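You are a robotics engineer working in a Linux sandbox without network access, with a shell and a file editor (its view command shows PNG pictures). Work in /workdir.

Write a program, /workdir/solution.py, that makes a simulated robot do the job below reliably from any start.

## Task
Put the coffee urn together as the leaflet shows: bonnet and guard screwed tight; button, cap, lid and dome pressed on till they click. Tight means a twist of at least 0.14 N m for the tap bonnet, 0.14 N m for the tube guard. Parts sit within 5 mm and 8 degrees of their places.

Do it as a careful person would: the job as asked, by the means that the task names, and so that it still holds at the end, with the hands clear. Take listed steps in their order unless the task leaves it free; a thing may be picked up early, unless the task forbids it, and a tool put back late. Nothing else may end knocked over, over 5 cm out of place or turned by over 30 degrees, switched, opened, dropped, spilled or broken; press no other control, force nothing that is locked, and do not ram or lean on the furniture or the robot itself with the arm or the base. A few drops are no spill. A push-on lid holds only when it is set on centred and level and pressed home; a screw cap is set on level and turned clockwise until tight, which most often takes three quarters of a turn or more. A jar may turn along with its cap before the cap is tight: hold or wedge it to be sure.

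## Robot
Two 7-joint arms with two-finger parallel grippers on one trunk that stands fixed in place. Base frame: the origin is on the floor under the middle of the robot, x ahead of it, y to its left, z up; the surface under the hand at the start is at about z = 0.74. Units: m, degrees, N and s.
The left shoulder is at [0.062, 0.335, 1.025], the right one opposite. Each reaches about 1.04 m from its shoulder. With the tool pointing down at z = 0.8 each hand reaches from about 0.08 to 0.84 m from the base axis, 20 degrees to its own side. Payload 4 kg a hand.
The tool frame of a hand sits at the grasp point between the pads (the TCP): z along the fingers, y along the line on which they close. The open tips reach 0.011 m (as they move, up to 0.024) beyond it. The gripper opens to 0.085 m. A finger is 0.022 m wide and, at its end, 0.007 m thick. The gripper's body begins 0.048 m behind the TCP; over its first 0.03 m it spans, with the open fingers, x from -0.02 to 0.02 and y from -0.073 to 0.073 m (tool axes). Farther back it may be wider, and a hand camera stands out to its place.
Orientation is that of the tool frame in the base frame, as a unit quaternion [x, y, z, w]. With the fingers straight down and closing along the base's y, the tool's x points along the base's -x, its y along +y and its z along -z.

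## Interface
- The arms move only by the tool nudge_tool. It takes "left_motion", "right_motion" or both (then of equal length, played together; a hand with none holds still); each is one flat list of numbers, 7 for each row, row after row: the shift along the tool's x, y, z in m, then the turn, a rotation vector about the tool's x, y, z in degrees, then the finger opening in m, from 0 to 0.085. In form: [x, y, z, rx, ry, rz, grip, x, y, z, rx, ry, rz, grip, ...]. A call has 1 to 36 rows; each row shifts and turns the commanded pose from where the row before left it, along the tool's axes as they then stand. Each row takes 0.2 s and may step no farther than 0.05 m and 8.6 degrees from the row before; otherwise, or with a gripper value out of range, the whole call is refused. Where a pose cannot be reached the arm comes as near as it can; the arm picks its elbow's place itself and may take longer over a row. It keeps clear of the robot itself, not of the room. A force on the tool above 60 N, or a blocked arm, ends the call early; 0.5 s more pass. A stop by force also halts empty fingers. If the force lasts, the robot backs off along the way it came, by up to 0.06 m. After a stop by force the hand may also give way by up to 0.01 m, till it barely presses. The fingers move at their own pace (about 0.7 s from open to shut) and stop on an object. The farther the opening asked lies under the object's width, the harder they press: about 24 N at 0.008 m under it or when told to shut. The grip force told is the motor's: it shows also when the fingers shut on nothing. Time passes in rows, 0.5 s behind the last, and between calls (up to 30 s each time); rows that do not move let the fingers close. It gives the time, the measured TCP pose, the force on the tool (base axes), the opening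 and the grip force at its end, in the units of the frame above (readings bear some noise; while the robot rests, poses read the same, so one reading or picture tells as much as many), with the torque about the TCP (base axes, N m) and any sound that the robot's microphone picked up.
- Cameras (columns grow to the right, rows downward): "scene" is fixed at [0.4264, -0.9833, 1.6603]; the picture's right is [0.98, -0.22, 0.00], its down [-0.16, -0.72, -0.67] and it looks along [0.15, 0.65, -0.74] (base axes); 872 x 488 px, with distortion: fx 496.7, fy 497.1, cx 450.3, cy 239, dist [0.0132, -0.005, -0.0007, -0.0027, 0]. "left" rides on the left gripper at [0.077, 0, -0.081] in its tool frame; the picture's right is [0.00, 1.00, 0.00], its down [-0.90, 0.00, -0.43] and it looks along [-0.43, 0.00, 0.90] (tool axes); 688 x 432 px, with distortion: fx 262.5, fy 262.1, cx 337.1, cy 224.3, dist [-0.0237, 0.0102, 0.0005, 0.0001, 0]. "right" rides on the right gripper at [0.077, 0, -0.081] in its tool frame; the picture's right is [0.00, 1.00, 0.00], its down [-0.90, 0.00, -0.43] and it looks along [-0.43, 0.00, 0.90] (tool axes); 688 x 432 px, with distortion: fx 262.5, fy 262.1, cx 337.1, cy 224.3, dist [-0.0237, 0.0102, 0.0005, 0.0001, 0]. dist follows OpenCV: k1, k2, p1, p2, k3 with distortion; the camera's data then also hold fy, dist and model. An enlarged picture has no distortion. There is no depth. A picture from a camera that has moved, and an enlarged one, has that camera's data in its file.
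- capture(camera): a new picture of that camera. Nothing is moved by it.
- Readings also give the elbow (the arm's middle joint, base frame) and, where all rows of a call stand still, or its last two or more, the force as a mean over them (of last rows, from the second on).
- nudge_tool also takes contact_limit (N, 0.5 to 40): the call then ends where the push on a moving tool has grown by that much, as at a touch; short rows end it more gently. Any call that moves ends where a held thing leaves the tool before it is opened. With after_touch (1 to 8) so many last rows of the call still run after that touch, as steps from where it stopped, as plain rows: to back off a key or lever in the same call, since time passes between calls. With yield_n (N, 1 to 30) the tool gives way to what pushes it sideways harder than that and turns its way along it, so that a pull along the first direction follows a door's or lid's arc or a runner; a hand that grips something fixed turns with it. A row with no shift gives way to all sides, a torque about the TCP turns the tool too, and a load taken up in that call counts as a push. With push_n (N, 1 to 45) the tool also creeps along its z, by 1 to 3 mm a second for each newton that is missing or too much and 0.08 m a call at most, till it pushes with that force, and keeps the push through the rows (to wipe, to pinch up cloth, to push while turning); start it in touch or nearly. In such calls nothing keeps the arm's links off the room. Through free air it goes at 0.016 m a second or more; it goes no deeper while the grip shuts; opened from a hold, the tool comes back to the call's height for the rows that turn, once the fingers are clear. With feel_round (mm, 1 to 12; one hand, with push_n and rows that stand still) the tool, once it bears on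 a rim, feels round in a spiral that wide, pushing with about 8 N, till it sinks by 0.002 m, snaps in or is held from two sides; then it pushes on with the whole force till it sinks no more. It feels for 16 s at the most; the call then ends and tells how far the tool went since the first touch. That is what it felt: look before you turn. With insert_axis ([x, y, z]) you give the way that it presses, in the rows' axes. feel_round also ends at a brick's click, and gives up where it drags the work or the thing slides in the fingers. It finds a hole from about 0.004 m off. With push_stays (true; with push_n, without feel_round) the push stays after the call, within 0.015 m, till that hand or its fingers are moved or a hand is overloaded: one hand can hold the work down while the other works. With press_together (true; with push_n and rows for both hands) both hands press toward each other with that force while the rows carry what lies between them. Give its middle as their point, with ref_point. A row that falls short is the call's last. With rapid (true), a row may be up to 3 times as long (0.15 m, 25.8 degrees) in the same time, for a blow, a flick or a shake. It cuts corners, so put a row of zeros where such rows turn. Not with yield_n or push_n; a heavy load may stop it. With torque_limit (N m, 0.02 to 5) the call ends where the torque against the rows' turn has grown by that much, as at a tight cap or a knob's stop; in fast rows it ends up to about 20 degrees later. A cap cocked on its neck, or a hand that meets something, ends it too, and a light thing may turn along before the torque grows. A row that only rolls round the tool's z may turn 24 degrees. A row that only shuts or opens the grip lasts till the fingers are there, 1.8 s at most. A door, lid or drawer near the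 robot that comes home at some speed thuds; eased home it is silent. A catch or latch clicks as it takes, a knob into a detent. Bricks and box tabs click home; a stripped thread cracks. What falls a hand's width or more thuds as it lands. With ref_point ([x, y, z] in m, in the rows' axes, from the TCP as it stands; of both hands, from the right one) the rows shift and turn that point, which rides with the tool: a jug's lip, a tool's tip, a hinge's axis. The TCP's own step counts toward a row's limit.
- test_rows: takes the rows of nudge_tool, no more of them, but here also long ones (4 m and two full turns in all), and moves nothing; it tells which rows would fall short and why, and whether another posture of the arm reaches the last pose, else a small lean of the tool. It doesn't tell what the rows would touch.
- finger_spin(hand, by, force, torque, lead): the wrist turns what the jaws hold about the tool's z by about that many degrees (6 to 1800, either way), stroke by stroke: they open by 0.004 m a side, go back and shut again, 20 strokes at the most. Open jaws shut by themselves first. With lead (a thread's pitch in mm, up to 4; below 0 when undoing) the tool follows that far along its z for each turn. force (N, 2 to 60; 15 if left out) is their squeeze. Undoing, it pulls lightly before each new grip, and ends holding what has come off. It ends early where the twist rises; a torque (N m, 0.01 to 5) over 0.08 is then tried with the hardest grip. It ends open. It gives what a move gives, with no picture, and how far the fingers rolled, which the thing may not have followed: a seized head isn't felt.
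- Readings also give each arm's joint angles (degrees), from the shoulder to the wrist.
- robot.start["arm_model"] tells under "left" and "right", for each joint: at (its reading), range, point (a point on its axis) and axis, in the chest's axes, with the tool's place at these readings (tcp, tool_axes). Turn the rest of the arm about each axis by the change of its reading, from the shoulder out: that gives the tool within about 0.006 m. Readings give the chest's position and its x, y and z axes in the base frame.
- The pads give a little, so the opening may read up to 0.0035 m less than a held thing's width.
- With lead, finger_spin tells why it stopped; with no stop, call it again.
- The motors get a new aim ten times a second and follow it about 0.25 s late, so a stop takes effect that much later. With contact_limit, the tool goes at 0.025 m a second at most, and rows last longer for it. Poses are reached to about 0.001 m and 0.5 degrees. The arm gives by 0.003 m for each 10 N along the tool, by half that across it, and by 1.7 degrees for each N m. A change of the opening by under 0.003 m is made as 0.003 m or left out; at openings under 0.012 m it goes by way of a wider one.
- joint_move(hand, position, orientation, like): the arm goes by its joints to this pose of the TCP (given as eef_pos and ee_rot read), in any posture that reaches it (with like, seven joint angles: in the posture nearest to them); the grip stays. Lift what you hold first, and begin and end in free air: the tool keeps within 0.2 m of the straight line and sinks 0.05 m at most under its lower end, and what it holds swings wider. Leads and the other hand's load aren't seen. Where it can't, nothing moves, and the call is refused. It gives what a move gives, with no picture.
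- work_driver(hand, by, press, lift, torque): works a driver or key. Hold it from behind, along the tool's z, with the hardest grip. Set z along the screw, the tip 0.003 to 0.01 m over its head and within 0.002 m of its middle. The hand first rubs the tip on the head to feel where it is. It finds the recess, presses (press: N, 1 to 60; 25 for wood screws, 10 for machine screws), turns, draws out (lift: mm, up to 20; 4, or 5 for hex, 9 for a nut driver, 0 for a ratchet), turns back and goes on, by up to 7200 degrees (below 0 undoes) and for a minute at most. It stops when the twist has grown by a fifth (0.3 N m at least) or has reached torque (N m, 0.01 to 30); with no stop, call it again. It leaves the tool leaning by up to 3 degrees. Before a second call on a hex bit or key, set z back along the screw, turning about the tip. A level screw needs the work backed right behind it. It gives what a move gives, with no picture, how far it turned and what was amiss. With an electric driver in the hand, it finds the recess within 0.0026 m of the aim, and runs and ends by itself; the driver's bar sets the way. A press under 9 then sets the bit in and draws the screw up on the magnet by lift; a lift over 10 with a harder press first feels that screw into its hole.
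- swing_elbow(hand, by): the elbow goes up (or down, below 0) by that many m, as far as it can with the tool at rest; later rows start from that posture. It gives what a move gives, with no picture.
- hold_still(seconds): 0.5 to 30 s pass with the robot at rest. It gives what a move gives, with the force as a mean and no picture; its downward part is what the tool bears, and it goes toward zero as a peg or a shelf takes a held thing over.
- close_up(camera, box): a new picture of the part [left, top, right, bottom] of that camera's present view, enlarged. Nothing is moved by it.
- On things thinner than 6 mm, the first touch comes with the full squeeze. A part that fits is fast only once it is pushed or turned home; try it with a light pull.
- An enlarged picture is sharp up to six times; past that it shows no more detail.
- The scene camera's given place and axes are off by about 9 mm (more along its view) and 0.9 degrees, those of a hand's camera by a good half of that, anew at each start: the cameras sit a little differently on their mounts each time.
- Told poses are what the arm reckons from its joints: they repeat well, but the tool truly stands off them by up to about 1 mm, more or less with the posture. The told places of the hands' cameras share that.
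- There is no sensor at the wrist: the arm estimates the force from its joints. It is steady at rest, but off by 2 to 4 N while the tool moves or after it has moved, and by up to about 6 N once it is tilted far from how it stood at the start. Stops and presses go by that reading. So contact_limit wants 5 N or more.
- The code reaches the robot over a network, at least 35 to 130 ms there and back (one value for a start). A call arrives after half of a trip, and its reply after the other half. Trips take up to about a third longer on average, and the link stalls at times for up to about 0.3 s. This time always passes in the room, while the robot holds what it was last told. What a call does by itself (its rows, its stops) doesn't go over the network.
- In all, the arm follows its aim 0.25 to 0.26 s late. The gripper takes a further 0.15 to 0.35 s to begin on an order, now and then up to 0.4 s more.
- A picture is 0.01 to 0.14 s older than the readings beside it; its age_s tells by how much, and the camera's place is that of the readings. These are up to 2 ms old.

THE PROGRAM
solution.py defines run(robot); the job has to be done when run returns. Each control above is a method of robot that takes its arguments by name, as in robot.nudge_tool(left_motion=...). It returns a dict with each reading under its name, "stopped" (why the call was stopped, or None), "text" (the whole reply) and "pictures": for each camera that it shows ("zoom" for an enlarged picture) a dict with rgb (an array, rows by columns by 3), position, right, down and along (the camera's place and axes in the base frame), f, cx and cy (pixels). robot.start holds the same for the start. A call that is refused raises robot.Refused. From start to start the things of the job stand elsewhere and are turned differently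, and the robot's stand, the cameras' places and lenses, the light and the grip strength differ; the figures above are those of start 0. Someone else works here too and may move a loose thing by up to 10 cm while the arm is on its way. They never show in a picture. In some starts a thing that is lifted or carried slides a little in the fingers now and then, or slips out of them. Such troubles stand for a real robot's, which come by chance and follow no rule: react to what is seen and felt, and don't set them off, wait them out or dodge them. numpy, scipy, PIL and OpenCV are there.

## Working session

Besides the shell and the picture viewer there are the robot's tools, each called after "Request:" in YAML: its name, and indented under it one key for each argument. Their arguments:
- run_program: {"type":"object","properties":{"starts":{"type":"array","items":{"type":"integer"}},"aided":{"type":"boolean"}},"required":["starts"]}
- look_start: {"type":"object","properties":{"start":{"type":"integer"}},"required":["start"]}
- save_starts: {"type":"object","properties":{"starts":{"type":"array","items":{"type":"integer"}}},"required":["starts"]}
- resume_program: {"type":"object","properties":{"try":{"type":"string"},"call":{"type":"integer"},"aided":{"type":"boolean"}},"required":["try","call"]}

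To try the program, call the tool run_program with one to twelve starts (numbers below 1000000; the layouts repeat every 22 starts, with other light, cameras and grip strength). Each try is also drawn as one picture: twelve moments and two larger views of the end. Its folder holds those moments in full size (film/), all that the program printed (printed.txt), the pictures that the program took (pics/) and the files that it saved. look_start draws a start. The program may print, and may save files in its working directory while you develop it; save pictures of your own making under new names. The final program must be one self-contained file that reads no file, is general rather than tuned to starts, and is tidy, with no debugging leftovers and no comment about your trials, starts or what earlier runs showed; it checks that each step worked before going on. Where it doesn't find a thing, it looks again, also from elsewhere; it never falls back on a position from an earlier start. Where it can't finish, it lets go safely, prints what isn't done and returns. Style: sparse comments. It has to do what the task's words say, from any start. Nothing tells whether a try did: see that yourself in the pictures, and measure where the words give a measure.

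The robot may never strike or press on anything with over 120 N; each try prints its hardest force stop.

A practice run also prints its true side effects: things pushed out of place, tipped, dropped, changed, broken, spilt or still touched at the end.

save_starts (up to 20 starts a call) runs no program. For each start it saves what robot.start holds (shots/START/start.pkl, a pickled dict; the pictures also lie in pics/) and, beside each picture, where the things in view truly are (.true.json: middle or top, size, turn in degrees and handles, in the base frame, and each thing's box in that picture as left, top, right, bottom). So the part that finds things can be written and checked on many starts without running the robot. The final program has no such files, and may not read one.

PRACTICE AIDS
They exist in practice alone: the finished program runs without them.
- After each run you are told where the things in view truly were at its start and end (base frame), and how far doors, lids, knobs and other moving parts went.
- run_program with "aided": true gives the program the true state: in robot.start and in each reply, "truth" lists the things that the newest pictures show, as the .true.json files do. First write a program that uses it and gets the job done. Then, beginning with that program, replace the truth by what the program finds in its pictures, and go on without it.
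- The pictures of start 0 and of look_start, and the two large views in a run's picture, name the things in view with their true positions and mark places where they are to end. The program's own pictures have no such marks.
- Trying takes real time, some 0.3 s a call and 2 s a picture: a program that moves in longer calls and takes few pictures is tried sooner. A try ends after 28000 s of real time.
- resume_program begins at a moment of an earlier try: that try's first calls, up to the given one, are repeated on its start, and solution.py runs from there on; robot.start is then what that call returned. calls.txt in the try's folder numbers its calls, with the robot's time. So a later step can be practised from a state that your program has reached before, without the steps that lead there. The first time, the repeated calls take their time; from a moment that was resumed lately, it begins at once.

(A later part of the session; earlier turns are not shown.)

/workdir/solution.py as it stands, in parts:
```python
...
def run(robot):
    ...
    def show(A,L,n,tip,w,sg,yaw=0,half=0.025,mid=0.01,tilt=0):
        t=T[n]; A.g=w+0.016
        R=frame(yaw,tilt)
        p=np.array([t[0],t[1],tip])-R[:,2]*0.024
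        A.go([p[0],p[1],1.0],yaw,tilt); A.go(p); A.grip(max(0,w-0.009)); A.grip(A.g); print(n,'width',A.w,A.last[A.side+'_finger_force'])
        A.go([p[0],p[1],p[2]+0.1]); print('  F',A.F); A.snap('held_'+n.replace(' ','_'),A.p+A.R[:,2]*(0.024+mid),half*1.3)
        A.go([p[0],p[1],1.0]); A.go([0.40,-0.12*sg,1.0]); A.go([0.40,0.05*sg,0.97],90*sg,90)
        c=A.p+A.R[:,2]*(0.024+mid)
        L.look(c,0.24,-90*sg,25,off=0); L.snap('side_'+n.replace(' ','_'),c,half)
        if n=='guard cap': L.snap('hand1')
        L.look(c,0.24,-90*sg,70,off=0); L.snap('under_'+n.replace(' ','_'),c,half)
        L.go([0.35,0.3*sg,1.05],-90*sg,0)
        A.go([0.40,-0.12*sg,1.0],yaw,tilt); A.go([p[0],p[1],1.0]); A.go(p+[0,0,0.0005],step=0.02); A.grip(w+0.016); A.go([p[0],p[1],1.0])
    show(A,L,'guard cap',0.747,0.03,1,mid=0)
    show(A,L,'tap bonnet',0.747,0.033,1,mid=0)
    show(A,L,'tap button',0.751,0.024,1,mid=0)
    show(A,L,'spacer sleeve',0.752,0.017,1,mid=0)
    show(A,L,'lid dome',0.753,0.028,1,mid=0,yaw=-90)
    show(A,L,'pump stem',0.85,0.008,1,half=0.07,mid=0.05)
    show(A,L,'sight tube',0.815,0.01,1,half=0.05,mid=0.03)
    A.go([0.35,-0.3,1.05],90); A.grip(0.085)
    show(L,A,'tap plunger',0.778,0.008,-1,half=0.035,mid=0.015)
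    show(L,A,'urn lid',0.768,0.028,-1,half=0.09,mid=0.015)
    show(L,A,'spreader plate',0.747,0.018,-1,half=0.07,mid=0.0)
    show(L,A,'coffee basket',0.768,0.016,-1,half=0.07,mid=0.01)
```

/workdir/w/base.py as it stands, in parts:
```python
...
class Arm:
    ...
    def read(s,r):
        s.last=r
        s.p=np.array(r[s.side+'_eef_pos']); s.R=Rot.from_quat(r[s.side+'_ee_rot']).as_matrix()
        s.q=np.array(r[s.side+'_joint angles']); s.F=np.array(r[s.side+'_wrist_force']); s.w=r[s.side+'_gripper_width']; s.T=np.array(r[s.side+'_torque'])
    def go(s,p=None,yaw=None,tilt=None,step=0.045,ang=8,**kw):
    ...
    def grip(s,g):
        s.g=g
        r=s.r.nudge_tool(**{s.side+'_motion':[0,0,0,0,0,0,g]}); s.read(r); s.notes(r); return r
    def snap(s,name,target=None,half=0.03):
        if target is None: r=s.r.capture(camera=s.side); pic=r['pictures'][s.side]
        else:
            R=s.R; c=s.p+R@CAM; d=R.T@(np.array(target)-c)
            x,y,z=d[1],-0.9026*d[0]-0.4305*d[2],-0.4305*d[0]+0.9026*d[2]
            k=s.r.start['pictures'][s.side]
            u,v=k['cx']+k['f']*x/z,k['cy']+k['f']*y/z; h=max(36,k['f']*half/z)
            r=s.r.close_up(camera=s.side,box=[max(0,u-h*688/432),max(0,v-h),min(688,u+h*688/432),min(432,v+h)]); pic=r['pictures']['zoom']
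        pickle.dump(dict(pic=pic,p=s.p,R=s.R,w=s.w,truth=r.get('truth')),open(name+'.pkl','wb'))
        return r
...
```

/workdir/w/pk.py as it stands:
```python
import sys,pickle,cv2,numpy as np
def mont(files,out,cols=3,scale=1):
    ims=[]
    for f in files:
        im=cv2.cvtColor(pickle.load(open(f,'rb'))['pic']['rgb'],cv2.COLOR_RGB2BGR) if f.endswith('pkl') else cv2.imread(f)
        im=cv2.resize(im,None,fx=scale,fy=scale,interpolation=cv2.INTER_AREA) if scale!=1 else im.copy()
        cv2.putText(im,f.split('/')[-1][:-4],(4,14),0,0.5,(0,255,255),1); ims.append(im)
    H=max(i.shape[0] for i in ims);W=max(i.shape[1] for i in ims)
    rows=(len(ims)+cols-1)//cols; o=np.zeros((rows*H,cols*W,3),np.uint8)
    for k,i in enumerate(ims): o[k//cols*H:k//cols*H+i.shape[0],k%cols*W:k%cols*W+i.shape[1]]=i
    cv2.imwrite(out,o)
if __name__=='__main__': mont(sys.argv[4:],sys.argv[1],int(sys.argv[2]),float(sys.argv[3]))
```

```bash
cd /workdir; cat > w/vis.py <<'E'
import numpy as np, cv2
from scipy.optimize import least_squares
from scipy.spatial.transform import Rotation as Rot
np.set_printoptions(precision=4, suppress=True, linewidth=160)
UP=np.array([0,0,1.])
def rot(v): return cv2.Rodrigues(np.asarray(v,float))[0]
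def unit(v): return v/np.linalg.norm(v,axis=-1,keepdims=True)
def upright(axis):
    n=np.cross(UP,axis); s=np.linalg.norm(n)
    return rot((n/s if s>1e-9 else np.array([1.,0,0]))*np.arctan2(s,axis[2]))
class Shape:
    def __init__(s,prof):
        s.prof=np.array(prof,float)/1000
        s.radius,s.height=s.prof.max(0)
    def hides(s,P,eye):
        d=unit(eye-P); dz=np.where(np.abs(d[:,2])<1e-3,1e-3,d[:,2])[:,None]
        (r0,z0),(dr,dh)=s.prof[:-1].T,np.diff(s.prof,axis=0).T
        t0,t1=(z0-P[:,2:])/dz,dh/dz
        ax,ay,bx,by=P[:,:1]+t0*d[:,:1],P[:,1:2]+t0*d[:,1:2],t1*d[:,:1],t1*d[:,1:2]
        a,b,c=bx*bx+by*by-dr*dr+1e-18,ax*bx+ay*by-r0*dr,ax*ax+ay*ay-r0*r0
        q=b*b-a*c; root=np.sqrt(np.maximum(q,0)); hit=False
        for u in ((-b-root)/a,(-b+root)/a):
            hit=hit|((q>0)&(u>=0)&(u<=1)&(t0+u*t1>0))
        return hit.any(1)
    def outline(s,eye,step,ids=False):
        P,T,O,I=[],[],[],[]
        seg=unit(np.diff(s.prof,axis=0)); nrm=seg[:,::-1]*[1,-1]
        for i,(r,z) in enumerate(s.prof[1:-1]):
            a=np.linspace(0,2*np.pi,int(np.clip(2*np.pi*r/step,12,120)),endpoint=False)
            e=np.c_[np.cos(a),np.sin(a),0*a]; n=unit(nrm[i]+nrm[i+1])
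            p=e*r+UP*z; t=np.cross(UP,e)
            f=[((eye-p)*(e*m[0]+UP*m[1])).sum(1)>0 for m in nrm[i:i+2]]
            keep=f[0]!=f[1] if seg[i]@seg[i+1]>0.9 else f[0]|f[1]
            P.append(p[keep]);T.append(t[keep]);O.append((e*n[0]+UP*n[1])[keep]);I.append(np.c_[a,a*0+i+1][keep])
        rho,phi=np.hypot(*eye[:2]),np.arctan2(eye[1],eye[0])
        for i,((r,z),n) in enumerate(zip(s.prof,nrm)):
            d=s.prof[i+1]-s.prof[i]; L=np.hypot(*d)
            c=(r*n[0]-(eye[2]-z)*n[1])/(rho*n[0]+1e-12)
            if n[0]>0.2 and abs(c)<1 and L>step:
                u=(np.arange(int(L/step))+0.5)/int(L/step)
                for a in (phi+np.arccos(c),phi-np.arccos(c)):
                    e=np.array([np.cos(a),np.sin(a),0])
                    P.append((r+u*d[0])[:,None]*e+(z+u*d[1])[:,None]*UP);T.append(np.tile(e*d[0]/L+UP*d[1]/L,(len(u),1)));O.append(np.tile(e*n[0]+UP*n[1],(len(u),1)));I.append(np.c_[u*0+a,i+u])
        P,T,O,I=map(np.vstack,(P,T,O,I))
        v=~s.hides(P+O*1e-4,eye)
        return (P[v],T[v],I[v]) if ids else (P[v],T[v])
class View:
    def __init__(s,pic):
        s.rgb=pic['rgb']; s.f=pic['f']; s.centre=np.array([pic['cx'],pic['cy']])
        if 'dist' in pic:
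            K=np.array([[pic['f'],0,pic['cx']],[0,pic['fy'],pic['cy']],[0,0,1]]); K2=K.copy();K2[1,1]=s.f
            s.rgb=cv2.undistort(s.rgb,K,np.array(pic['dist'],float),None,K2)
        s.R0=Rot.from_matrix(np.array([pic['right'],pic['down'],pic['along']]).T).as_matrix(); s.c0=np.array(pic['position'])
        lab=cv2.cvtColor(s.rgb.astype(np.float32)/255,cv2.COLOR_RGB2Lab)*np.float32([1,1.5,1.5])
        lab=cv2.GaussianBlur(lab,(0,0),0.9)
        s.gx,s.gy=cv2.Sobel(lab,-1,1,0)/8,cv2.Sobel(lab,-1,0,1)/8
        s.mount(np.zeros(6))
    def mount(s,m):
        s.R=s.R0@rot(m[3:]); s.eye=s.c0+s.R0@m[:3]
    def project(s,P):
        c=(P-s.eye)@s.R
        return s.f*c[...,:2]/np.maximum(c[...,2:],1e-3)+s.centre
    def inside(s,uv,m=3):
        h,w=s.rgb.shape[:2]
        return (uv[...,0]>m)&(uv[...,0]<w-1-m)&(uv[...,1]>m)&(uv[...,1]<h-1-m)
    def match(s,uv,n,win):
        k=np.arange(-win-0.5,win+0.6,0.5); q=(uv[:,None]+n[:,None]*k[:,None]).astype(np.float32)
        gx,gy=(cv2.remap(g,q,None,cv2.INTER_CUBIC,borderMode=cv2.BORDER_REPLICATE) for g in (s.gx,s.gy))
        nx,ny=n[:,None,:1],n[:,None,1:]
        g=np.linalg.norm(gx*nx+gy*ny,axis=2); t=np.linalg.norm(gx*ny-gy*nx,axis=2)
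        l,m,r=g[:,:-2],g[:,1:-1],g[:,2:]
        w=np.where((m>l)&(m>=r)&(m>2*t[:,1:-1]),m/(m+3)*np.exp(-(k[1:-1]/win)**2),0)
        j=w.argmax(1); i=np.arange(len(j)); l,m,r=l[i,j],m[i,j],r[i,j]
        d=k[1:-1][j]+0.25*(l-r)/np.minimum(l-2*m+r,-1e-9)
        ok=(w[i,j]>0)&(m>0.6)
        return np.where(ok,d,0),np.where(ok,m/(m+2),0)
E
cat > w/dev.py <<'E'
import sys; sys.path.insert(0,'/workdir/w')
from vis import *
import pickle
def load(f):
    d=pickle.load(open(f,'rb')); v=View(d['pic']); v.p,v.Rt,v.w,v.truth,v.name=d['p'],d['R'],d['w'],{t['name']:t for t in d['truth'] or []},f.split('/')[-1][:-4]; return v
def samples(v,shape,base,R,px=5,ids=False):
    eye=R.T@(v.eye-base); o=shape.outline(eye,px*np.linalg.norm(eye-UP*shape.height/2)/v.f,ids)
    P,T=o[:2]
    uv=v.project(base+P@R.T); t=unit(v.project(base+(P+T*1e-4)@R.T)-uv); n=t[:,::-1]*[1,-1]; k=v.inside(uv)
    return (P[k],uv[k],n[k])+((o[2][k],) if ids else ())
def draw(v,items,scale=2,crop=True,win=2):
    im=cv2.resize(cv2.cvtColor(v.rgb,cv2.COLOR_RGB2BGR),None,fx=scale,fy=scale,interpolation=cv2.INTER_CUBIC); al=[]
    for shape,base,R in items:
        P,uv,n=samples(v,shape,base,R)
        if not len(P): continue
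        d,w=v.match(uv,n,win); al.append(uv)
        for q,ww in zip(uv,w): cv2.circle(im,tuple(np.round(((q+0.5)*scale-0.5)*16).astype(int)),14,(255,0,255) if ww>0 else (255,255,0),-1,cv2.LINE_AA,4)
    if crop and al:
        al=np.vstack(al)*scale; a=np.maximum(al.min(0)-20,0).astype(int); b=(al.max(0)+20).astype(int); im=im[a[1]:b[1],a[0]:b[0]]
    return im
def sheet(ims,out,W=1800):
    rows=[];cur=[];w=0
    for i in ims:
        if w+i.shape[1]>W and cur: rows.append(cur);cur=[];w=0
        cur.append(i);w+=i.shape[1]+2
    rows.append(cur)
    o=np.zeros((sum(max(i.shape[0] for i in r)+2 for r in rows),max(sum(i.shape[1]+2 for i in r) for r in rows),3),np.uint8);y=0
    for r in rows:
        x=0
        for i in r: o[y:y+i.shape[0],x:x+i.shape[1]]=i;x+=i.shape[1]+2
        y+=max(i.shape[0] for i in r)+2
    cv2.imwrite(out,o)
def coarse(v,shape,base,R,rad=0.012):
    P,uv,n=samples(v,shape,base,R); dist=np.linalg.norm(base-v.eye); r=int(rad*v.f/dist)
    xx,xy,yy=(v.gx**2).sum(2),(v.gx*v.gy).sum(2),(v.gy**2).sum(2); tr=xx+yy+2
    A=cv2.GaussianBlur((xx-yy)/tr,(0,0),1.5);B=cv2.GaussianBlur(2*xy/tr,(0,0),1.5)
    g=np.stack(np.meshgrid(np.arange(-r,r+1,max(1,r//40)),np.arange(-r,r+1,max(1,r//40))),-1).reshape(-1,2)
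    q=(uv[None]+g[:,None]).astype(np.float32)
    sc=(cv2.remap(A,q,None,1)*(n[:,0]**2-n[:,1]**2)+cv2.remap(B,q,None,1)*2*n[:,0]*n[:,1]).mean(1)
    c=base+R@UP*shape.height/2; z=((c-v.eye)@v.R)[2]
    return v.R[:,:2]@g[sc.argmax()]*z/v.f, sc.max()
E
cat > w/shapes.py <<'E'
PROF={
'guard cap':[(0,8),(11.3,8),(11.3,0),(14,0),(14.5,0.5),(14.5,7.5),(14,8),(14.5,8.5),(14.5,12),(11,15),(0,15)],
'tap bonnet':[(4,15),(4,9),(12,9),(12,0),(15.5,0),(16.2,0.8),(16.2,14.2),(15.5,15),(4,15),(4,14)],
'spacer sleeve':[(4.5,20),(4.5,0),(8,0),(8.75,0.75),(8.75,19.25),(8,20),(4.5,20),(4.5,19)],
'tap button':[(0,10),(3.7,10),(3.7,0),(10.5,0),(11,0.5),(11,10),(12,11),(12,15.5),(8,19),(0,19)],
'lid dome':[(0,0),(6.5,0),(7.5,1),(7.5,8),(12,8),(14,14),(14,22),(10.5,28),(0,28)],
'sight tube':[(0,0),(4,0),(5,1),(5,84),(4,85),(0,85)],
'pump stem':[(0,0),(18,0),(20,2),(20,6),(4,16),(4,48),(9,48),(9,51),(4,51),(4,126),(2.5,128),(0,128)],
'tap plunger':[(0,0),(6.5,0),(8,2),(8,20),(3.5,20),(3.5,48.5),(2.2,50),(0,50)],
'urn lid':[(0,8),(64,8),(64,0),(66.5,0),(68,2),(68,7),(73,7),(73,10),(15,24),(15,40),(8,40),(8,30),(0,30)],
'spreader plate':[(4.5,19),(4.5,0),(58,0),(58,3),(9.5,3),(9.5,19),(4.5,19),(4.5,18)],
'coffee basket':[(4.5,40),(4.5,0),(56,0),(58,2),(58,40),(56.5,40),(56.5,3),(8,3),(8,40),(4.5,40),(4.5,39)],
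}
E
cat > w/meas.py <<'E'
from dev import *
from shapes import PROF
import glob,os
D4,D5='../runs/004_start4/','../runs/005_start4/'
GRIP={'guard cap':0.747,'tap bonnet':0.747,'tap button':0.751,'spacer sleeve':0.752,'lid dome':0.753,'pump stem':0.85,'sight tube':0.81,'tap plunger':0.778,'urn lid':0.768,'spreader plate':0.747,'coffee basket':0.768}
LEFT=('tap plunger','urn lid','spreader plate','coffee basket')
def fr(yaw,tilt=0): return Rot.from_euler('ZY',[yaw,-tilt],degrees=True).as_matrix()@np.diag([1.,-1,-1])
ims=[]
for name in sys.argv[1:]:
    name=name.replace('_',' '); n_=name.replace(' ','_'); prof0=np.array(PROF[name],float); sh=Shape(prof0); S=[]
    v=load(D4+n_+'.pkl'); t=v.truth[name]; S.append([v,np.array(t['centre'][:2]+[t['foot_top_z'][0]]),np.eye(3)])
    L=GRIP[name]-0.74+0.024; sg=-1 if name in LEFT else 1
    v=load(D5+'held_'+n_+'.pkl'); S.append([v,v.p+v.Rt[:,2]*L,np.eye(3)])
    if name!='lid dome':
      for k in ('side_','under_'):
        v=load(D5+k+n_+'.pkl'); S.append([v,np.array([0.4,0.05*sg+L*sg,0.97]),upright(np.array([0,-sg,0.]))])
    for s in S:
        best=max((coarse(s[0],sh,s[1]+unit(s[1]-s[0].eye)*dz,s[2])+(dz,) for dz in np.arange(-0.008,0.0081,0.002)),key=lambda a:a[1])
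        s[1]=s[1]+best[0]+unit(s[1]-s[0].eye)*best[2]
    prof=prof0.copy(); closed=prof0[0,0]>0
    def mk(x):
        p=prof0+x.reshape(-1,2); p[prof0[:,0]==0,0]=0
        if closed: p[-2]=p[0]; p[-1]=p[0]-[0,1]
        return p
    x=np.zeros(prof0.size+5*len(S))
    def pose(x,i):
        y=x[prof0.size+5*i:][:5]; return S[i][1]+y[:3]/1000,S[i][2]@rot([y[3]/57.3,y[4]/57.3,0])
    sig=np.r_[np.full(prof0.size,1.),np.tile([4,4,4,1,1],len(S))]; sig[prof0.size+3:prof0.size+5]=0.4
    for it,win in enumerate((8,6,5,4,3,3,2,2,2)):
        sh=Shape(mk(x[:prof0.size])); O=[]
        for i,s in enumerate(S):
            P,uv,n,I=samples(s[0],sh,*pose(x,i),ids=True); d,w=s[0].match(uv,n,win); O.append((I,uv+n*d[:,None],n,w))
        def res(x):
            p=mk(x[:prof0.size]); out=[x/sig*2]
            dp=np.diff(p,axis=0); d0=np.diff(prof0,axis=0); out.append(dp[d0==0]*100)
            out.append([(p[:,1].max()-prof0[:,1].max())*20,p[:,1].min()*100,(p[:,0].max()-prof0[:,0].max())*(RW)])
            for i,(I,e,n,w) in enumerate(O):
                r=np.interp(I[:,1],np.arange(len(p)),p[:,0])/1000; z=np.interp(I[:,1],np.arange(len(p)),p[:,1])/1000
                b,R=pose(x,i); q=((S[i][0].project(b+np.c_[r*np.cos(I[:,0]),r*np.sin(I[:,0]),z]@R.T)-e)*n).sum(1)
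                out.append(w*q/np.sqrt(1+np.abs(q)*3/win))
            return np.concatenate(out)
        RW=5
        x=least_squares(res,x,max_nfev=8).x
    p=mk(x[:prof0.size]); print(repr(name)+':',[tuple(map(float,np.round(q,1)+0)) for q in p]); sh=Shape(p)
    for i,s in enumerate(S): ims.append(draw(s[0],[(sh,*pose(x,i))],1.5))
sheet(ims,'m1.png')
E
cd w; time python3 meas.py guard_cap tap_bonnet spacer_sleeve tap_button lid_dome tap_plunger
```

```text
'guard cap': [(0.0, 8.1), (11.5, 8.1), (11.5, 0.0), (14.1, 0.0), (14.7, 0.7), (14.7, 7.7), (14.7, 7.7), (14.6, 8.5), (14.6, 12.0), (10.9, 15.0), (0.0, 15.0)]
'tap bonnet': [(4.3, 15.0), (4.3, 9.0), (12.0, 9.0), (12.0, 0.0), (15.4, 0.0), (16.1, 0.1), (16.1, 14.4), (15.9, 15.0), (4.3, 15.0), (4.3, 14.0)]
'spacer sleeve': [(4.6, 19.9), (4.6, 0.0), (8.3, 0.0), (8.8, 0.6), (8.8, 19.2), (8.3, 19.9), (4.6, 19.9), (4.6, 18.9)]
'tap button': [(0.0, 10.0), (3.9, 10.0), (3.9, 0.0), (10.4, 0.0), (11.0, 0.6), (11.0, 9.8), (12.0, 11.8), (12.0, 16.0), (8.0, 19.0), (0.0, 19.0)]
'lid dome': [(0.0, 0.0), (6.5, 0.0), (7.5, 1.0), (7.5, 8.1), (11.5, 8.1), (13.8, 12.3), (13.8, 22.0), (10.8, 28.0), (0.0, 28.0)]
'tap plunger': [(0.0, 0.0), (6.8, 0.0), (8.0, 2.2), (8.0, 20.0), (3.5, 20.0), (3.5, 47.9), (2.3, 50.0), (0.0, 50.0)]
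real	0m28.444s
user	0m34.290s
sys	0m4.030s
```

View /workdir/w/m1.png

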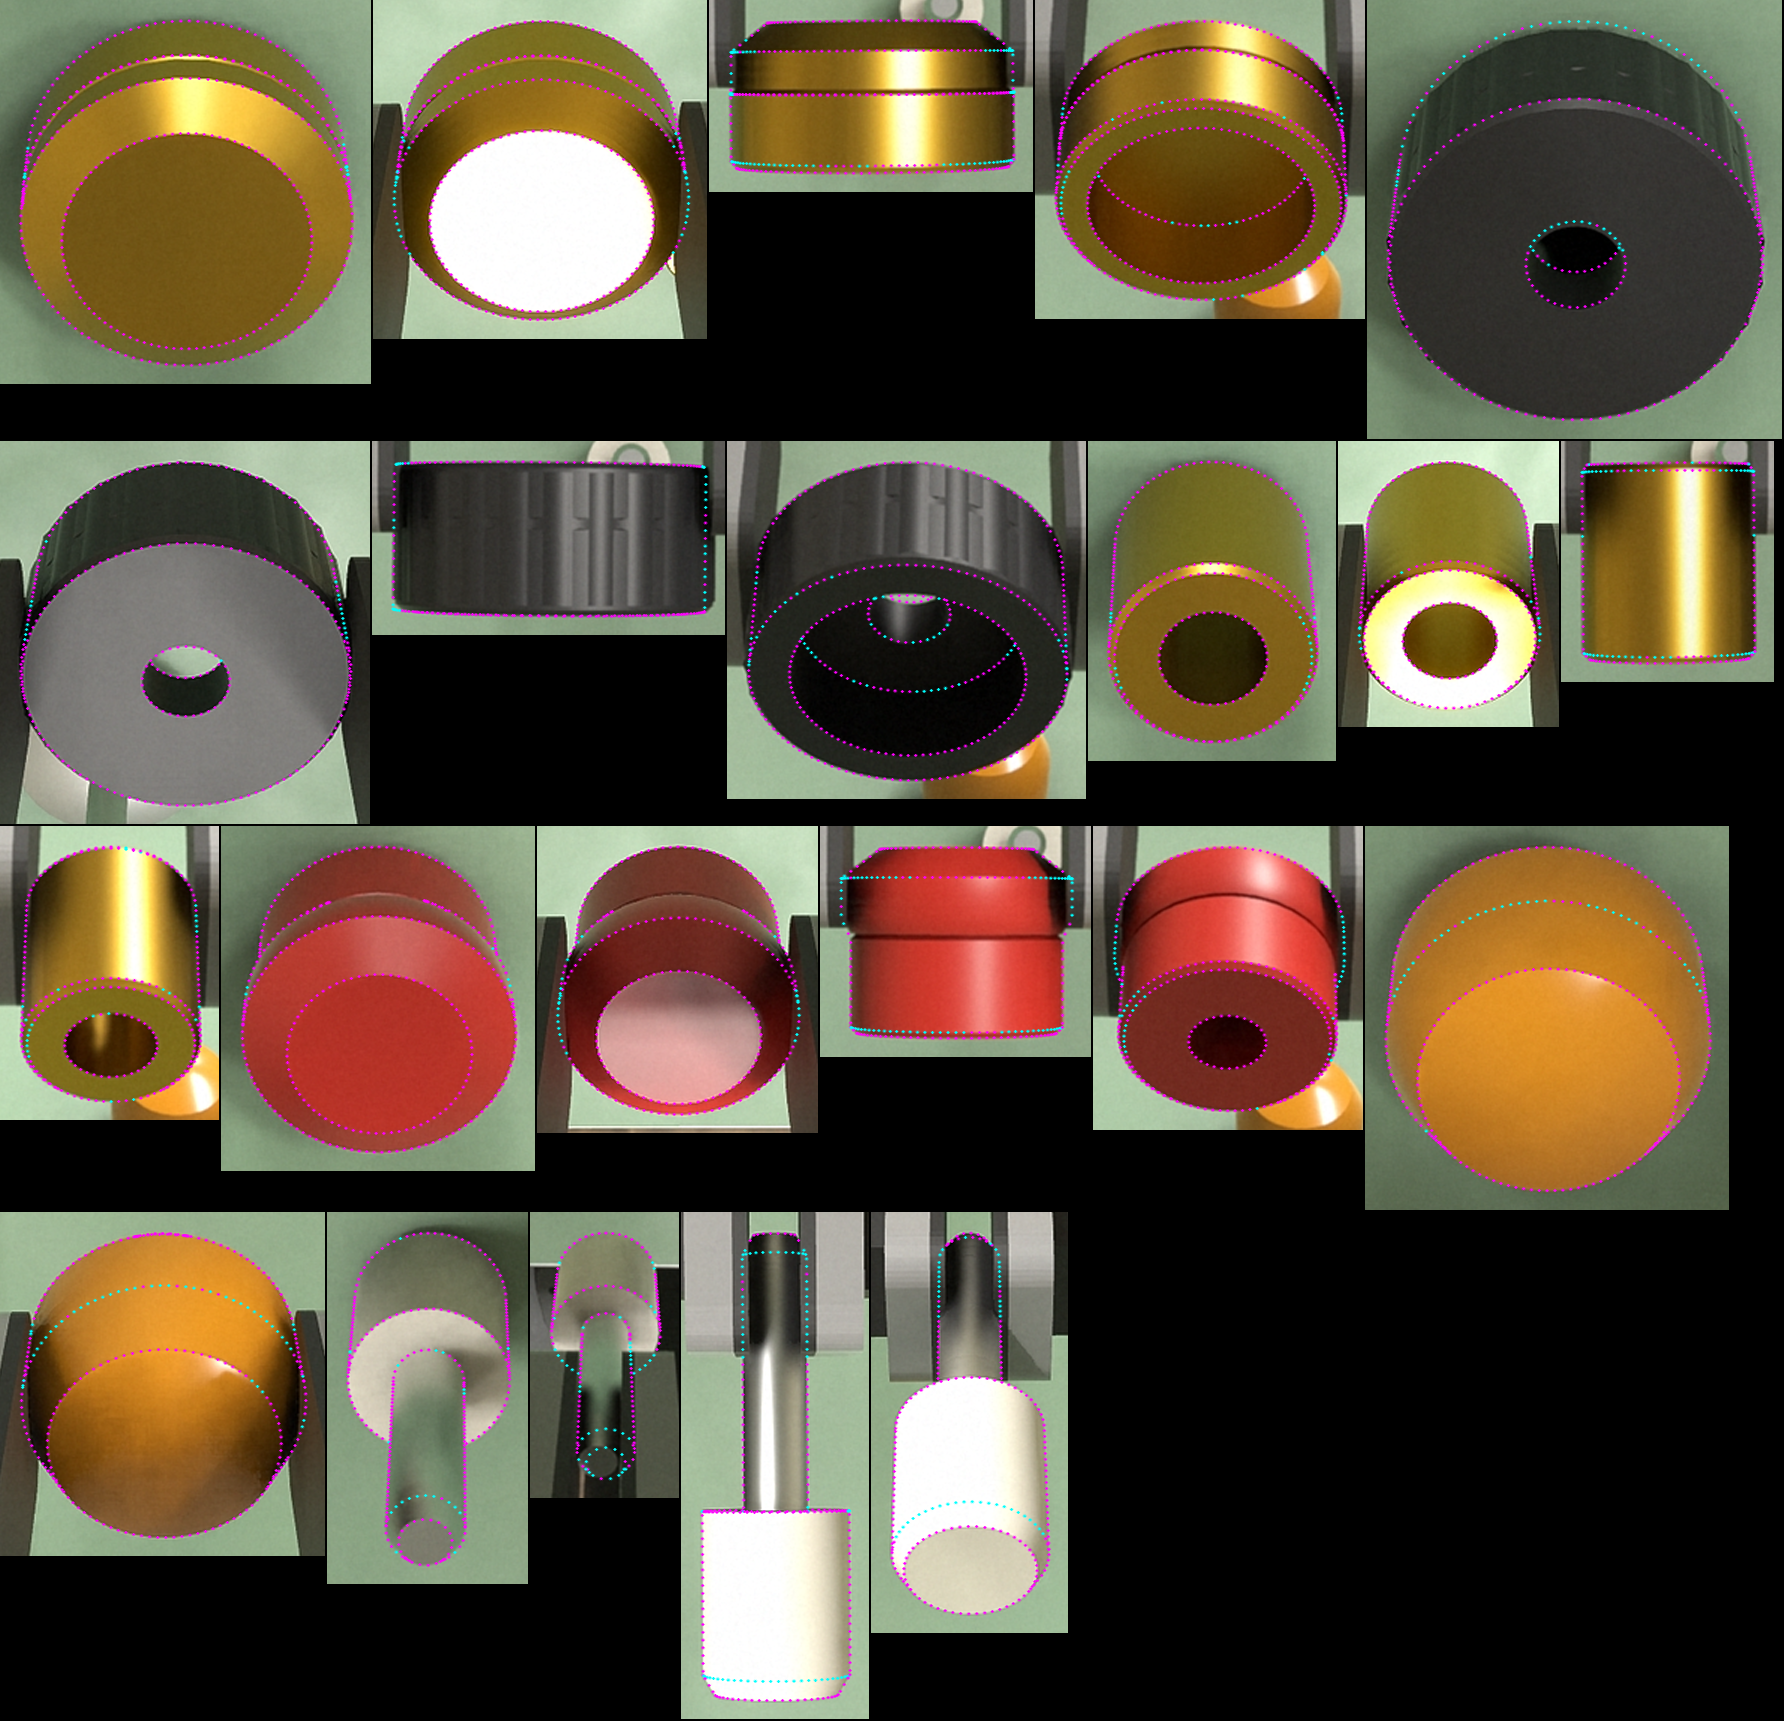

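```bash
cd /workdir/w; sed -i 's/seg\[i\]@seg\[i+1\]>0.9/seg[i]@seg[i+1]>0.8/' vis.py; python3 - <<'E'
import re
s=open('shapes.py').read()
new={'guard cap':[(0,8),(11.5,8),(11.5,0),(14.1,0),(14.7,0.6),(14.7,8),(14.6,12),(11,15),(0,15)],
'tap bonnet':[(4.3,15),(4.3,9),(12,9),(12,0),(15.5,0),(16.2,0.7),(16.2,14.3),(15.5,15),(4.3,15),(4.3,14)],
'spacer sleeve':[(4.6,20),(4.6,0),(8.3,0),(8.85,0.6),(8.85,19.4),(8.3,20),(4.6,20),(4.6,19)],
'tap button':[(0,10),(3.9,10),(3.9,0),(10.4,0),(11,0.6),(11,10),(12,12),(12,16),(8,19),(0,19)],
'lid dome':[(0,0),(6.5,0),(7.5,1.5),(7.5,8),(11.7,8),(14,12.3),(14,22),(11,28),(0,28)],
'tap plunger':[(0,0),(6.8,0),(8,2),(8,20),(3.5,20),(3.5,48),(2.3,50),(0,50)]}
s+='PROF.update(%r)\n'%new
open('shapes.py','w').write(s)
E
python3 meas.py tap_bonnet sight_tube pump_stem urn_lid spreader_plate coffee_basket; python3 -c "
import cv2;im=cv2.imread('m1.png');cv2.imwrite('m1.png',cv2.resize(im,None,fx=.75,fy=.75,interpolation=cv2.INTER_AREA))"
cd /workdir; cat w/base.py > solution.py; cat >> solution.py <<'E'
def run(robot):
    A=Arm(robot,'right'); L=Arm(robot,'left')
    T={t['name']:np.array(t['centre']) for t in robot.start['truth']}
    L.go([0.35,0.3,1.05],-90)
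    A.go([0.45,-0.3,1.05],0)
    k=0
    for yaw,tilt,z in ((0,0,0.92),(-70,0,0.92),(-140,0,0.92),(70,0,0.92),(140,0,0.92),(0,25,0.92),(0,25,1.05),(-70,-20,0.95),(70,-20,0.95)):
        A.go([0.48,-0.38,z],yaw,tilt); A.snap('c%d'%k); A.snap('cz%d'%k,T['guard cap']); A.snap('cg%d'%k,T['tube guard'],0.055); k+=1
    u=np.array([0.633,-0.05,0.945]); tap=np.array([0.464,-0.05,0.835]); sock=np.array([0.523,-0.05,0.835])
    A.go([0.45,-0.3,1.03],0,0)
    k=0
    for p,yaw,tilt in (([0.45,-0.05,0.93],-90,0),([0.45,-0.05,0.93],-135,0),([0.45,-0.05,0.93],90,0),([0.44,-0.05,0.95],0,20),([0.47,-0.09,0.90],-100,-30)):
        A.go([A.p[0],A.p[1],1.0]); A.go([p[0],p[1],1.0],yaw,tilt); A.go(p); A.snap('tap%d'%k,tap,0.03); A.snap('sock%d'%k,sock,0.025); A.snap('tw%d'%k); k+=1
    A.go([A.p[0],A.p[1],1.03])
    k=0
    for p,yaw,tilt in (([0.57,-0.05,1.03],0,20),([0.6,-0.08,1.02],45,15),([0.6,-0.05,1.02],-90,0),([0.6,-0.05,1.02],100,0),([0.5,-0.25,1.0],50,45)):
        A.go(p,yaw,tilt); A.snap('rim%d'%k,u,0.085); A.snap('well%d'%k,[0.633,-0.05,0.79],0.04); A.snap('uw%d'%k); k+=1
    A.go([0.45,-0.25,1.0],0,0)
    A.go([0.42,-0.2,0.95],0,0); A.grip(0.03)
    L.go([0.40,0.2,1.0],-90,0); L.go([0.42,0.08,0.97],-90,90); L.snap('handx'); 
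    A.go(yaw=90-0.1); L.snap('handy'); A.go(yaw=-90); L.snap('handy2'); A.grip(0.085); L.snap('handy3')
E
```

```text
'tap bonnet': [(4.2, 14.9), (4.2, 8.9), (11.9, 8.9), (11.9, 0.0), (14.5, 0.0), (16.4, 0.3), (16.4, 14.2), (15.8, 14.9), (4.2, 14.9), (4.2, 13.9)]
'sight tube': [(0.0, 0.0), (3.8, 0.0), (5.0, 0.4), (5.0, 84.6), (3.9, 85.0), (0.0, 85.0)]
'pump stem': [(0.0, 0.0), (18.3, 0.0), (19.9, 1.9), (19.9, 6.7), (4.0, 15.2), (4.0, 48.9), (8.9, 48.9), (8.9, 52.0), (4.0, 52.0), (4.0, 125.7), (2.5, 128.0), (0.0, 128.0)]
'urn lid': [(0.0, 7.9), (65.0, 7.9), (65.0, 0.0), (66.1, 0.0), (66.7, 0.3), (66.7, 7.0), (73.2, 7.0), (73.2, 10.2), (14.9, 25.3), (14.9, 40.0), (8.4, 40.0), (8.4, 30.0), (0.0, 30.0)]
'spreader plate': [(4.5, 19.0), (4.5, 0.0), (58.0, 0.0), (58.0, 3.0), (9.5, 3.0), (9.5, 19.0), (4.5, 19.0), (4.5, 18.0)]
'coffee basket': [(4.5, 40.0), (4.5, 0.0), (55.9, 0.0), (58.0, 2.0), (58.0, 40.0), (56.7, 40.0), (56.7, 3.1), (8.0, 3.1), (8.0, 40.0), (4.5, 40.0), (4.5, 39.0)]
```

View /workdir/w/m1.png

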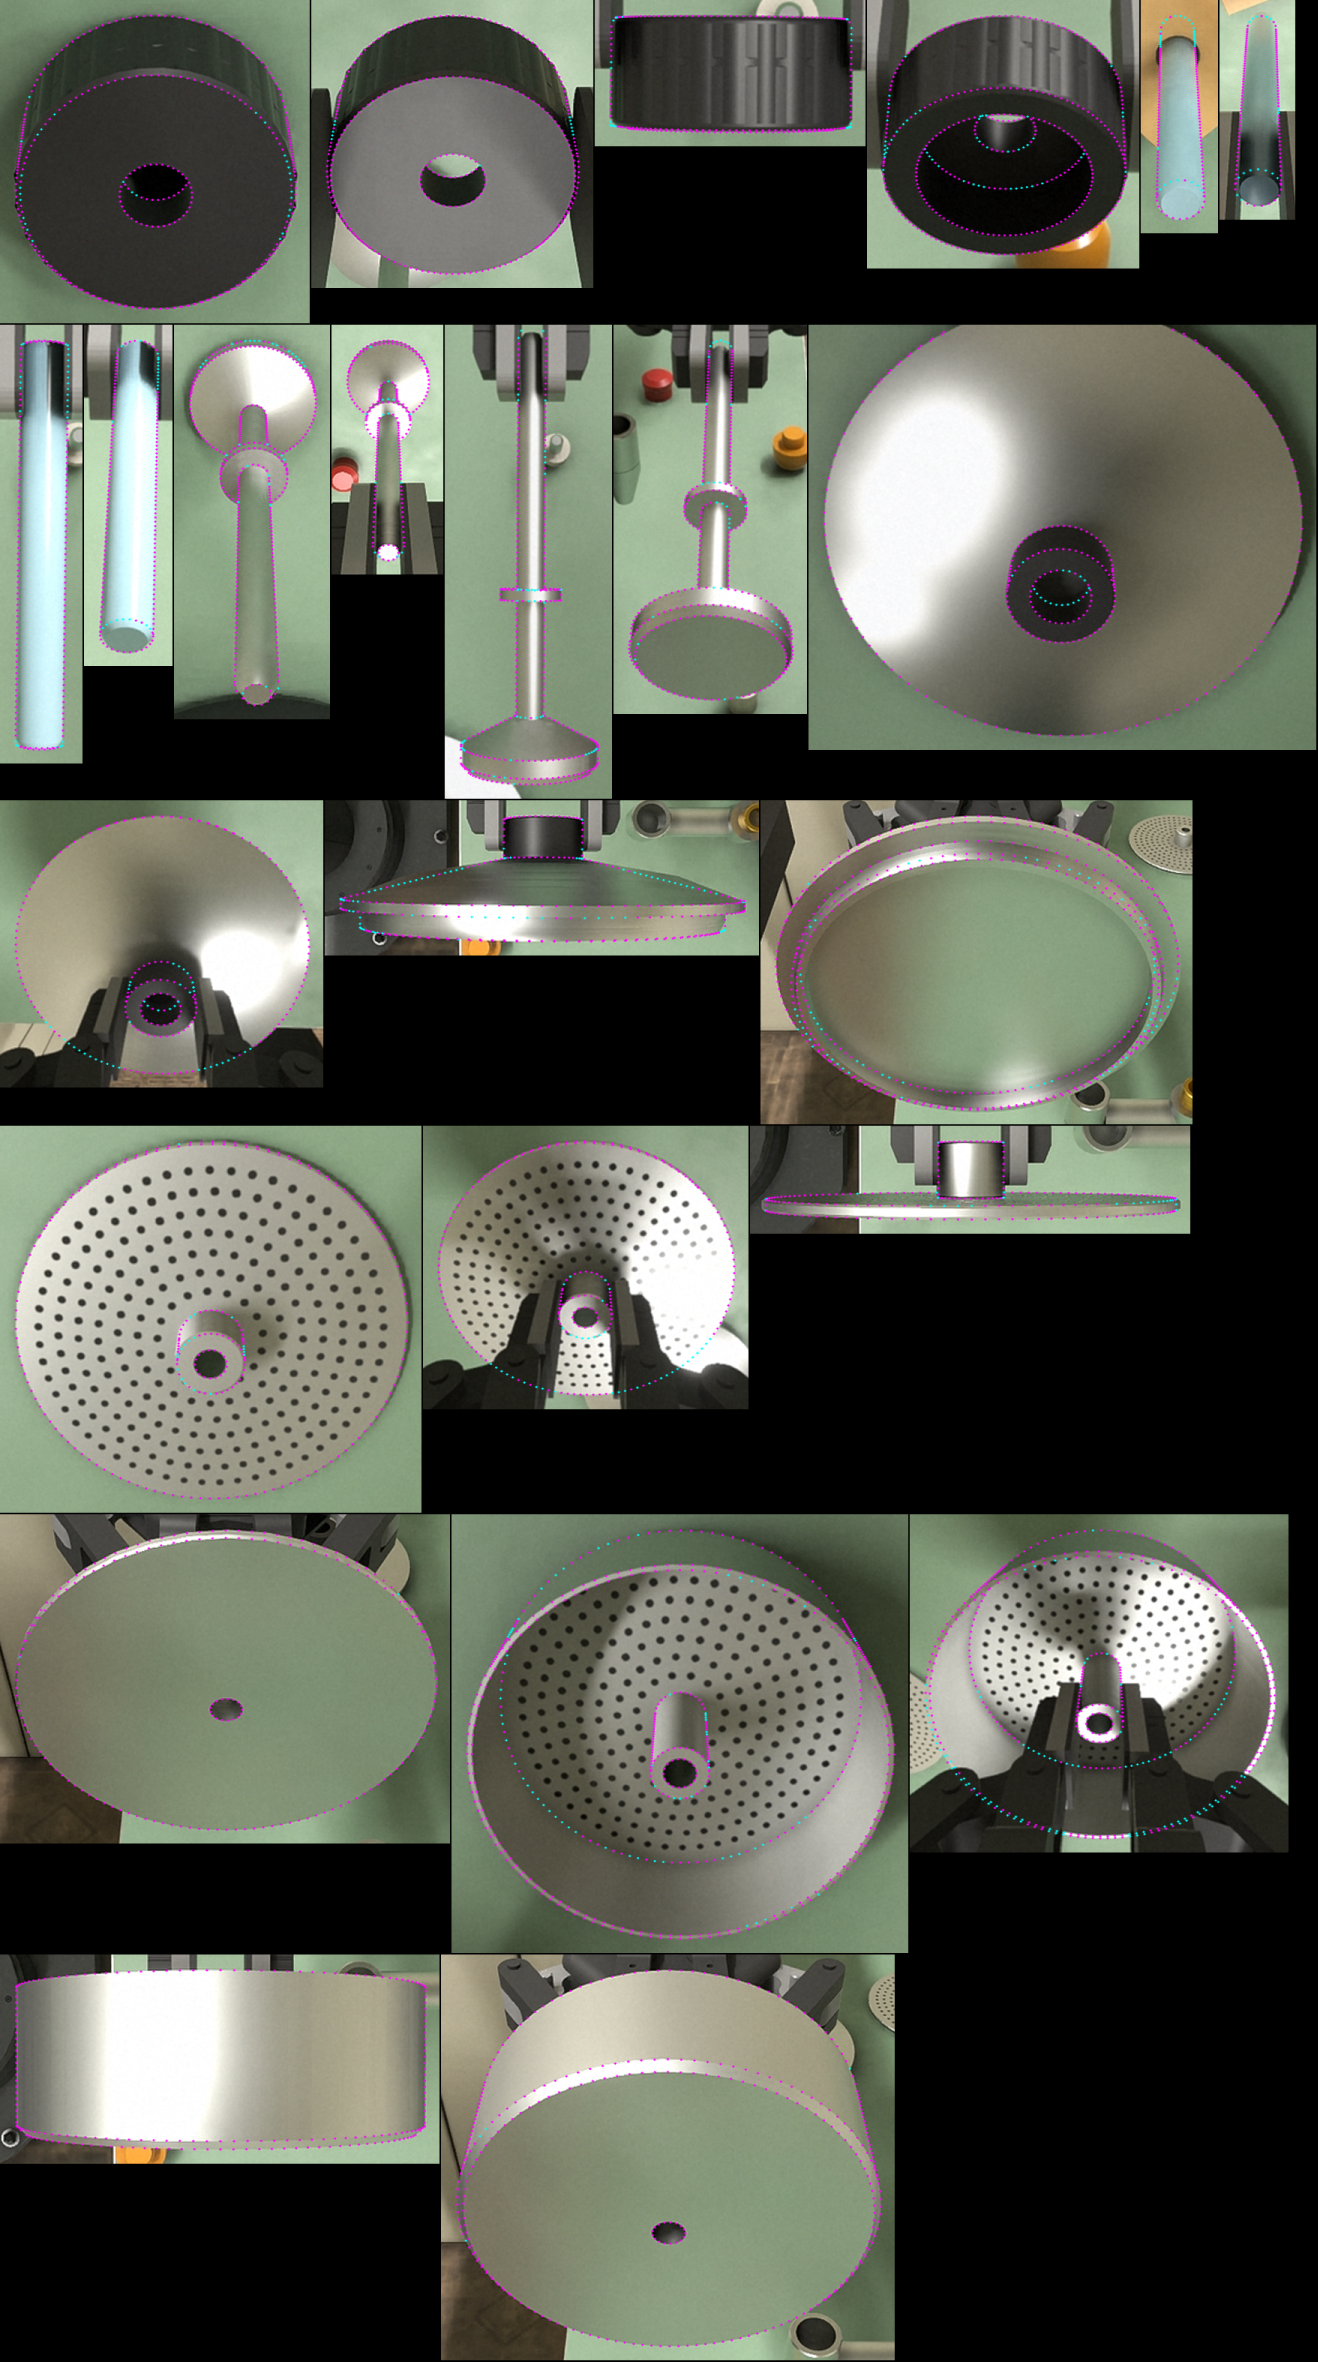

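Request:
run_program:
  starts: [4]
  aided: true

```text
start 4: the program crashed; ended at 36 s after 34 calls; force stops 0; side effects: none; picture: runs/006_start4/film.png
truly, at the start (base frame, m): urn body middle [0.58, -0.05, 0.842], turned -90.0 degrees; tap plunger middle [0.389, 0.062, 0.765], turned -100.0 degrees; sight tube middle [0.668, -0.364, 0.787], turned -68.0 degrees; pump stem middle [0.565, -0.242, 0.804], turned 37.0 degrees; spacer sleeve middle [0.461, -0.388, 0.75], turned 93.0 degrees; coffee basket middle [0.738, 0.172, 0.76], turned 107.0 degrees; spreader plate middle [0.63, 0.359, 0.749], turned 82.0 degrees; tap bonnet middle [0.672, -0.258, 0.747], turned -95.0 degrees; tap button middle [0.455, -0.207, 0.749], turned 115.0 degrees; tube guard middle [0.54, -0.488, 0.752], turned -64.0 degrees; guard cap middle [0.542, -0.355, 0.747], turned -140.0 degrees; urn lid middle [0.472, 0.292, 0.76], turned 177.0 degrees; lid dome middle [0.387, -0.094, 0.754], turned -17.0 degrees; tube holder middle [0.668, -0.364, 0.751], turned -68.0 degrees
truly, at the end (base frame, m): urn body middle [0.58, -0.05, 0.842], turned -90.0 degrees; tap plunger middle [0.389, 0.062, 0.765], turned -100.0 degrees; sight tube middle [0.668, -0.364, 0.787], turned -68.0 degrees; pump stem middle [0.565, -0.242, 0.804], turned 37.0 degrees; spacer sleeve middle [0.461, -0.388, 0.75], turned 93.0 degrees; coffee basket middle [0.738, 0.172, 0.76], turned 107.0 degrees; spreader plate middle [0.63, 0.359, 0.749], turned 82.0 degrees; tap bonnet middle [0.672, -0.258, 0.747], turned -95.0 degrees; tap button middle [0.455, -0.207, 0.749], turned 115.0 degrees; tube guard middle [0.54, -0.488, 0.752], turned -64.0 degrees; guard cap middle [0.542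, -0.355, 0.747], turned -140.0 degrees; urn lid middle [0.472, 0.292, 0.76], turned 177.0 degrees; lid dome middle [0.387, -0.094, 0.754], turned -17.0 degrees; tube holder middle [0.668, -0.364, 0.751], turned -68.0 degrees; leaflet middle [0.892, -0.342, 0.873], turned -88.0 degrees
Traceback (most recent call last):
  File "solution.py", line 64, in run
    A.go([0.48,-0.38,z],yaw,tilt); A.snap('c%d'%k); A.snap('cz%d'%k,T['guard cap']); A.snap('cg%d'%k,T['tube guard'],0.055); k+=1
                                                                                     ~~~~~~^^^^^^^^^^^^^^^^^^^^^^^^^^^^^^^^
  File "solution.py", line 49, in snap
    r=s.r.close_up(camera=s.side,box=[max(0,u-h*688/432),max(0,v-h),min(688,u+h*688/432),min(432,v+h)]); pic=r['pictures']['zoom']
Refused: -3.6895923751994815 is not a number from 0 to 432
```

```bash
cd /workdir; python3 - <<'E'
for f in ('w/base.py','solution.py'):
    s=open(f).read()
    s=s.replace("h=max(36,k['f']*half/z)\n","h=min(216,max(36,k['f']*half/z)); u=np.clip(u,h*688/432,688-h*688/432); v=np.clip(v,h,432-h)\n")
    open(f,'w').write(s)
s=open('w/shapes.py').read()
s+='''PROF.update({'tap bonnet':[(4.2,15),(4.2,9),(11.9,9),(11.9,0),(15.6,0),(16.3,0.6),(16.3,14.3),(15.7,15),(4.2,15),(4.2,14)],
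'sight tube':[(0,0),(3.8,0),(5,1.5),(5,84.5),(4.5,85),(0,85)],
'pump stem':[(0,0),(18.3,0),(20,2),(20,6.7),(4,15.2),(4,49),(9,49),(9,52),(4,52),(4,125.7),(2.5,128),(0,128)],
'urn lid':[(0,8),(64,8),(64,0),(66.5,0),(68,2),(68,7),(73,7),(73,10),(50,20),(15,25.3),(15,40),(8.2,40),(8.2,30),(0,30)],
'coffee basket':[(4.5,40),(4.5,0),(56,0),(58,2),(58,40),(56.7,40),(56.7,3),(8,3),(8,40),(4.5,40),(4.5,39)]})
'''
open('w/shapes.py','w').write(s)
E
```

```text
(no output)
```

Request:
run_program:
  starts: [4]
  aided: true

```text
start 4: the program ran to its end; ended at 114 s after 102 calls; force stops 0; side effects: none; picture: runs/007_start4/film.png
truly, at the start (base frame, m): urn body middle [0.58, -0.05, 0.842], turned -90.0 degrees; tap plunger middle [0.389, 0.062, 0.765], turned -100.0 degrees; sight tube middle [0.668, -0.364, 0.787], turned -68.0 degrees; pump stem middle [0.565, -0.242, 0.804], turned 37.0 degrees; spacer sleeve middle [0.461, -0.388, 0.75], turned 93.0 degrees; coffee basket middle [0.738, 0.172, 0.76], turned 107.0 degrees; spreader plate middle [0.63, 0.359, 0.749], turned 82.0 degrees; tap bonnet middle [0.672, -0.258, 0.747], turned -95.0 degrees; tap button middle [0.455, -0.207, 0.749], turned 115.0 degrees; tube guard middle [0.54, -0.488, 0.752], turned -64.0 degrees; guard cap middle [0.542, -0.355, 0.747], turned -140.0 degrees; urn lid middle [0.472, 0.292, 0.76], turned 177.0 degrees; lid dome middle [0.387, -0.094, 0.754], turned -17.0 degrees; tube holder middle [0.668, -0.364, 0.751], turned -68.0 degrees
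truly, at the end (base frame, m): urn body middle [0.58, -0.05, 0.842], turned -90.0 degrees; tap plunger middle [0.389, 0.062, 0.765], turned -100.0 degrees; sight tube middle [0.668, -0.364, 0.787], turned -68.0 degrees; pump stem middle [0.565, -0.242, 0.804], turned 37.0 degrees; spacer sleeve middle [0.461, -0.388, 0.75], turned 93.0 degrees; coffee basket middle [0.738, 0.172, 0.76], turned 107.0 degrees; spreader plate middle [0.63, 0.359, 0.749], turned 82.0 degrees; tap bonnet middle [0.672, -0.258, 0.747], turned -95.0 degrees; tap button middle [0.455, -0.207, 0.749], turned 115.0 degrees; tube guard middle [0.54, -0.488, 0.752], turned -64.0 degrees; guard cap middle [0.542, -0.355, 0.747], turned -140.0 degrees; urn lid middle [0.472, 0.292, 0.76], turned 177.0 degrees; lid dome middle [0.387, -0.094, 0.754], turned -17.0 degrees; tube holder middle [0.668, -0.364, 0.751], turned -68.0 degrees
```

```bash
cd /workdir; d=runs/007_start4; python3 w/pk.py w/m1.png 4 0.62 $d/{tap0,sock0,tap4,sock4,tw4,rim0,well0,uw4,cg0,cg2,cg4,cg6,handx,handy,handy2,handy3}.pkl
```

```text
(no output)
```

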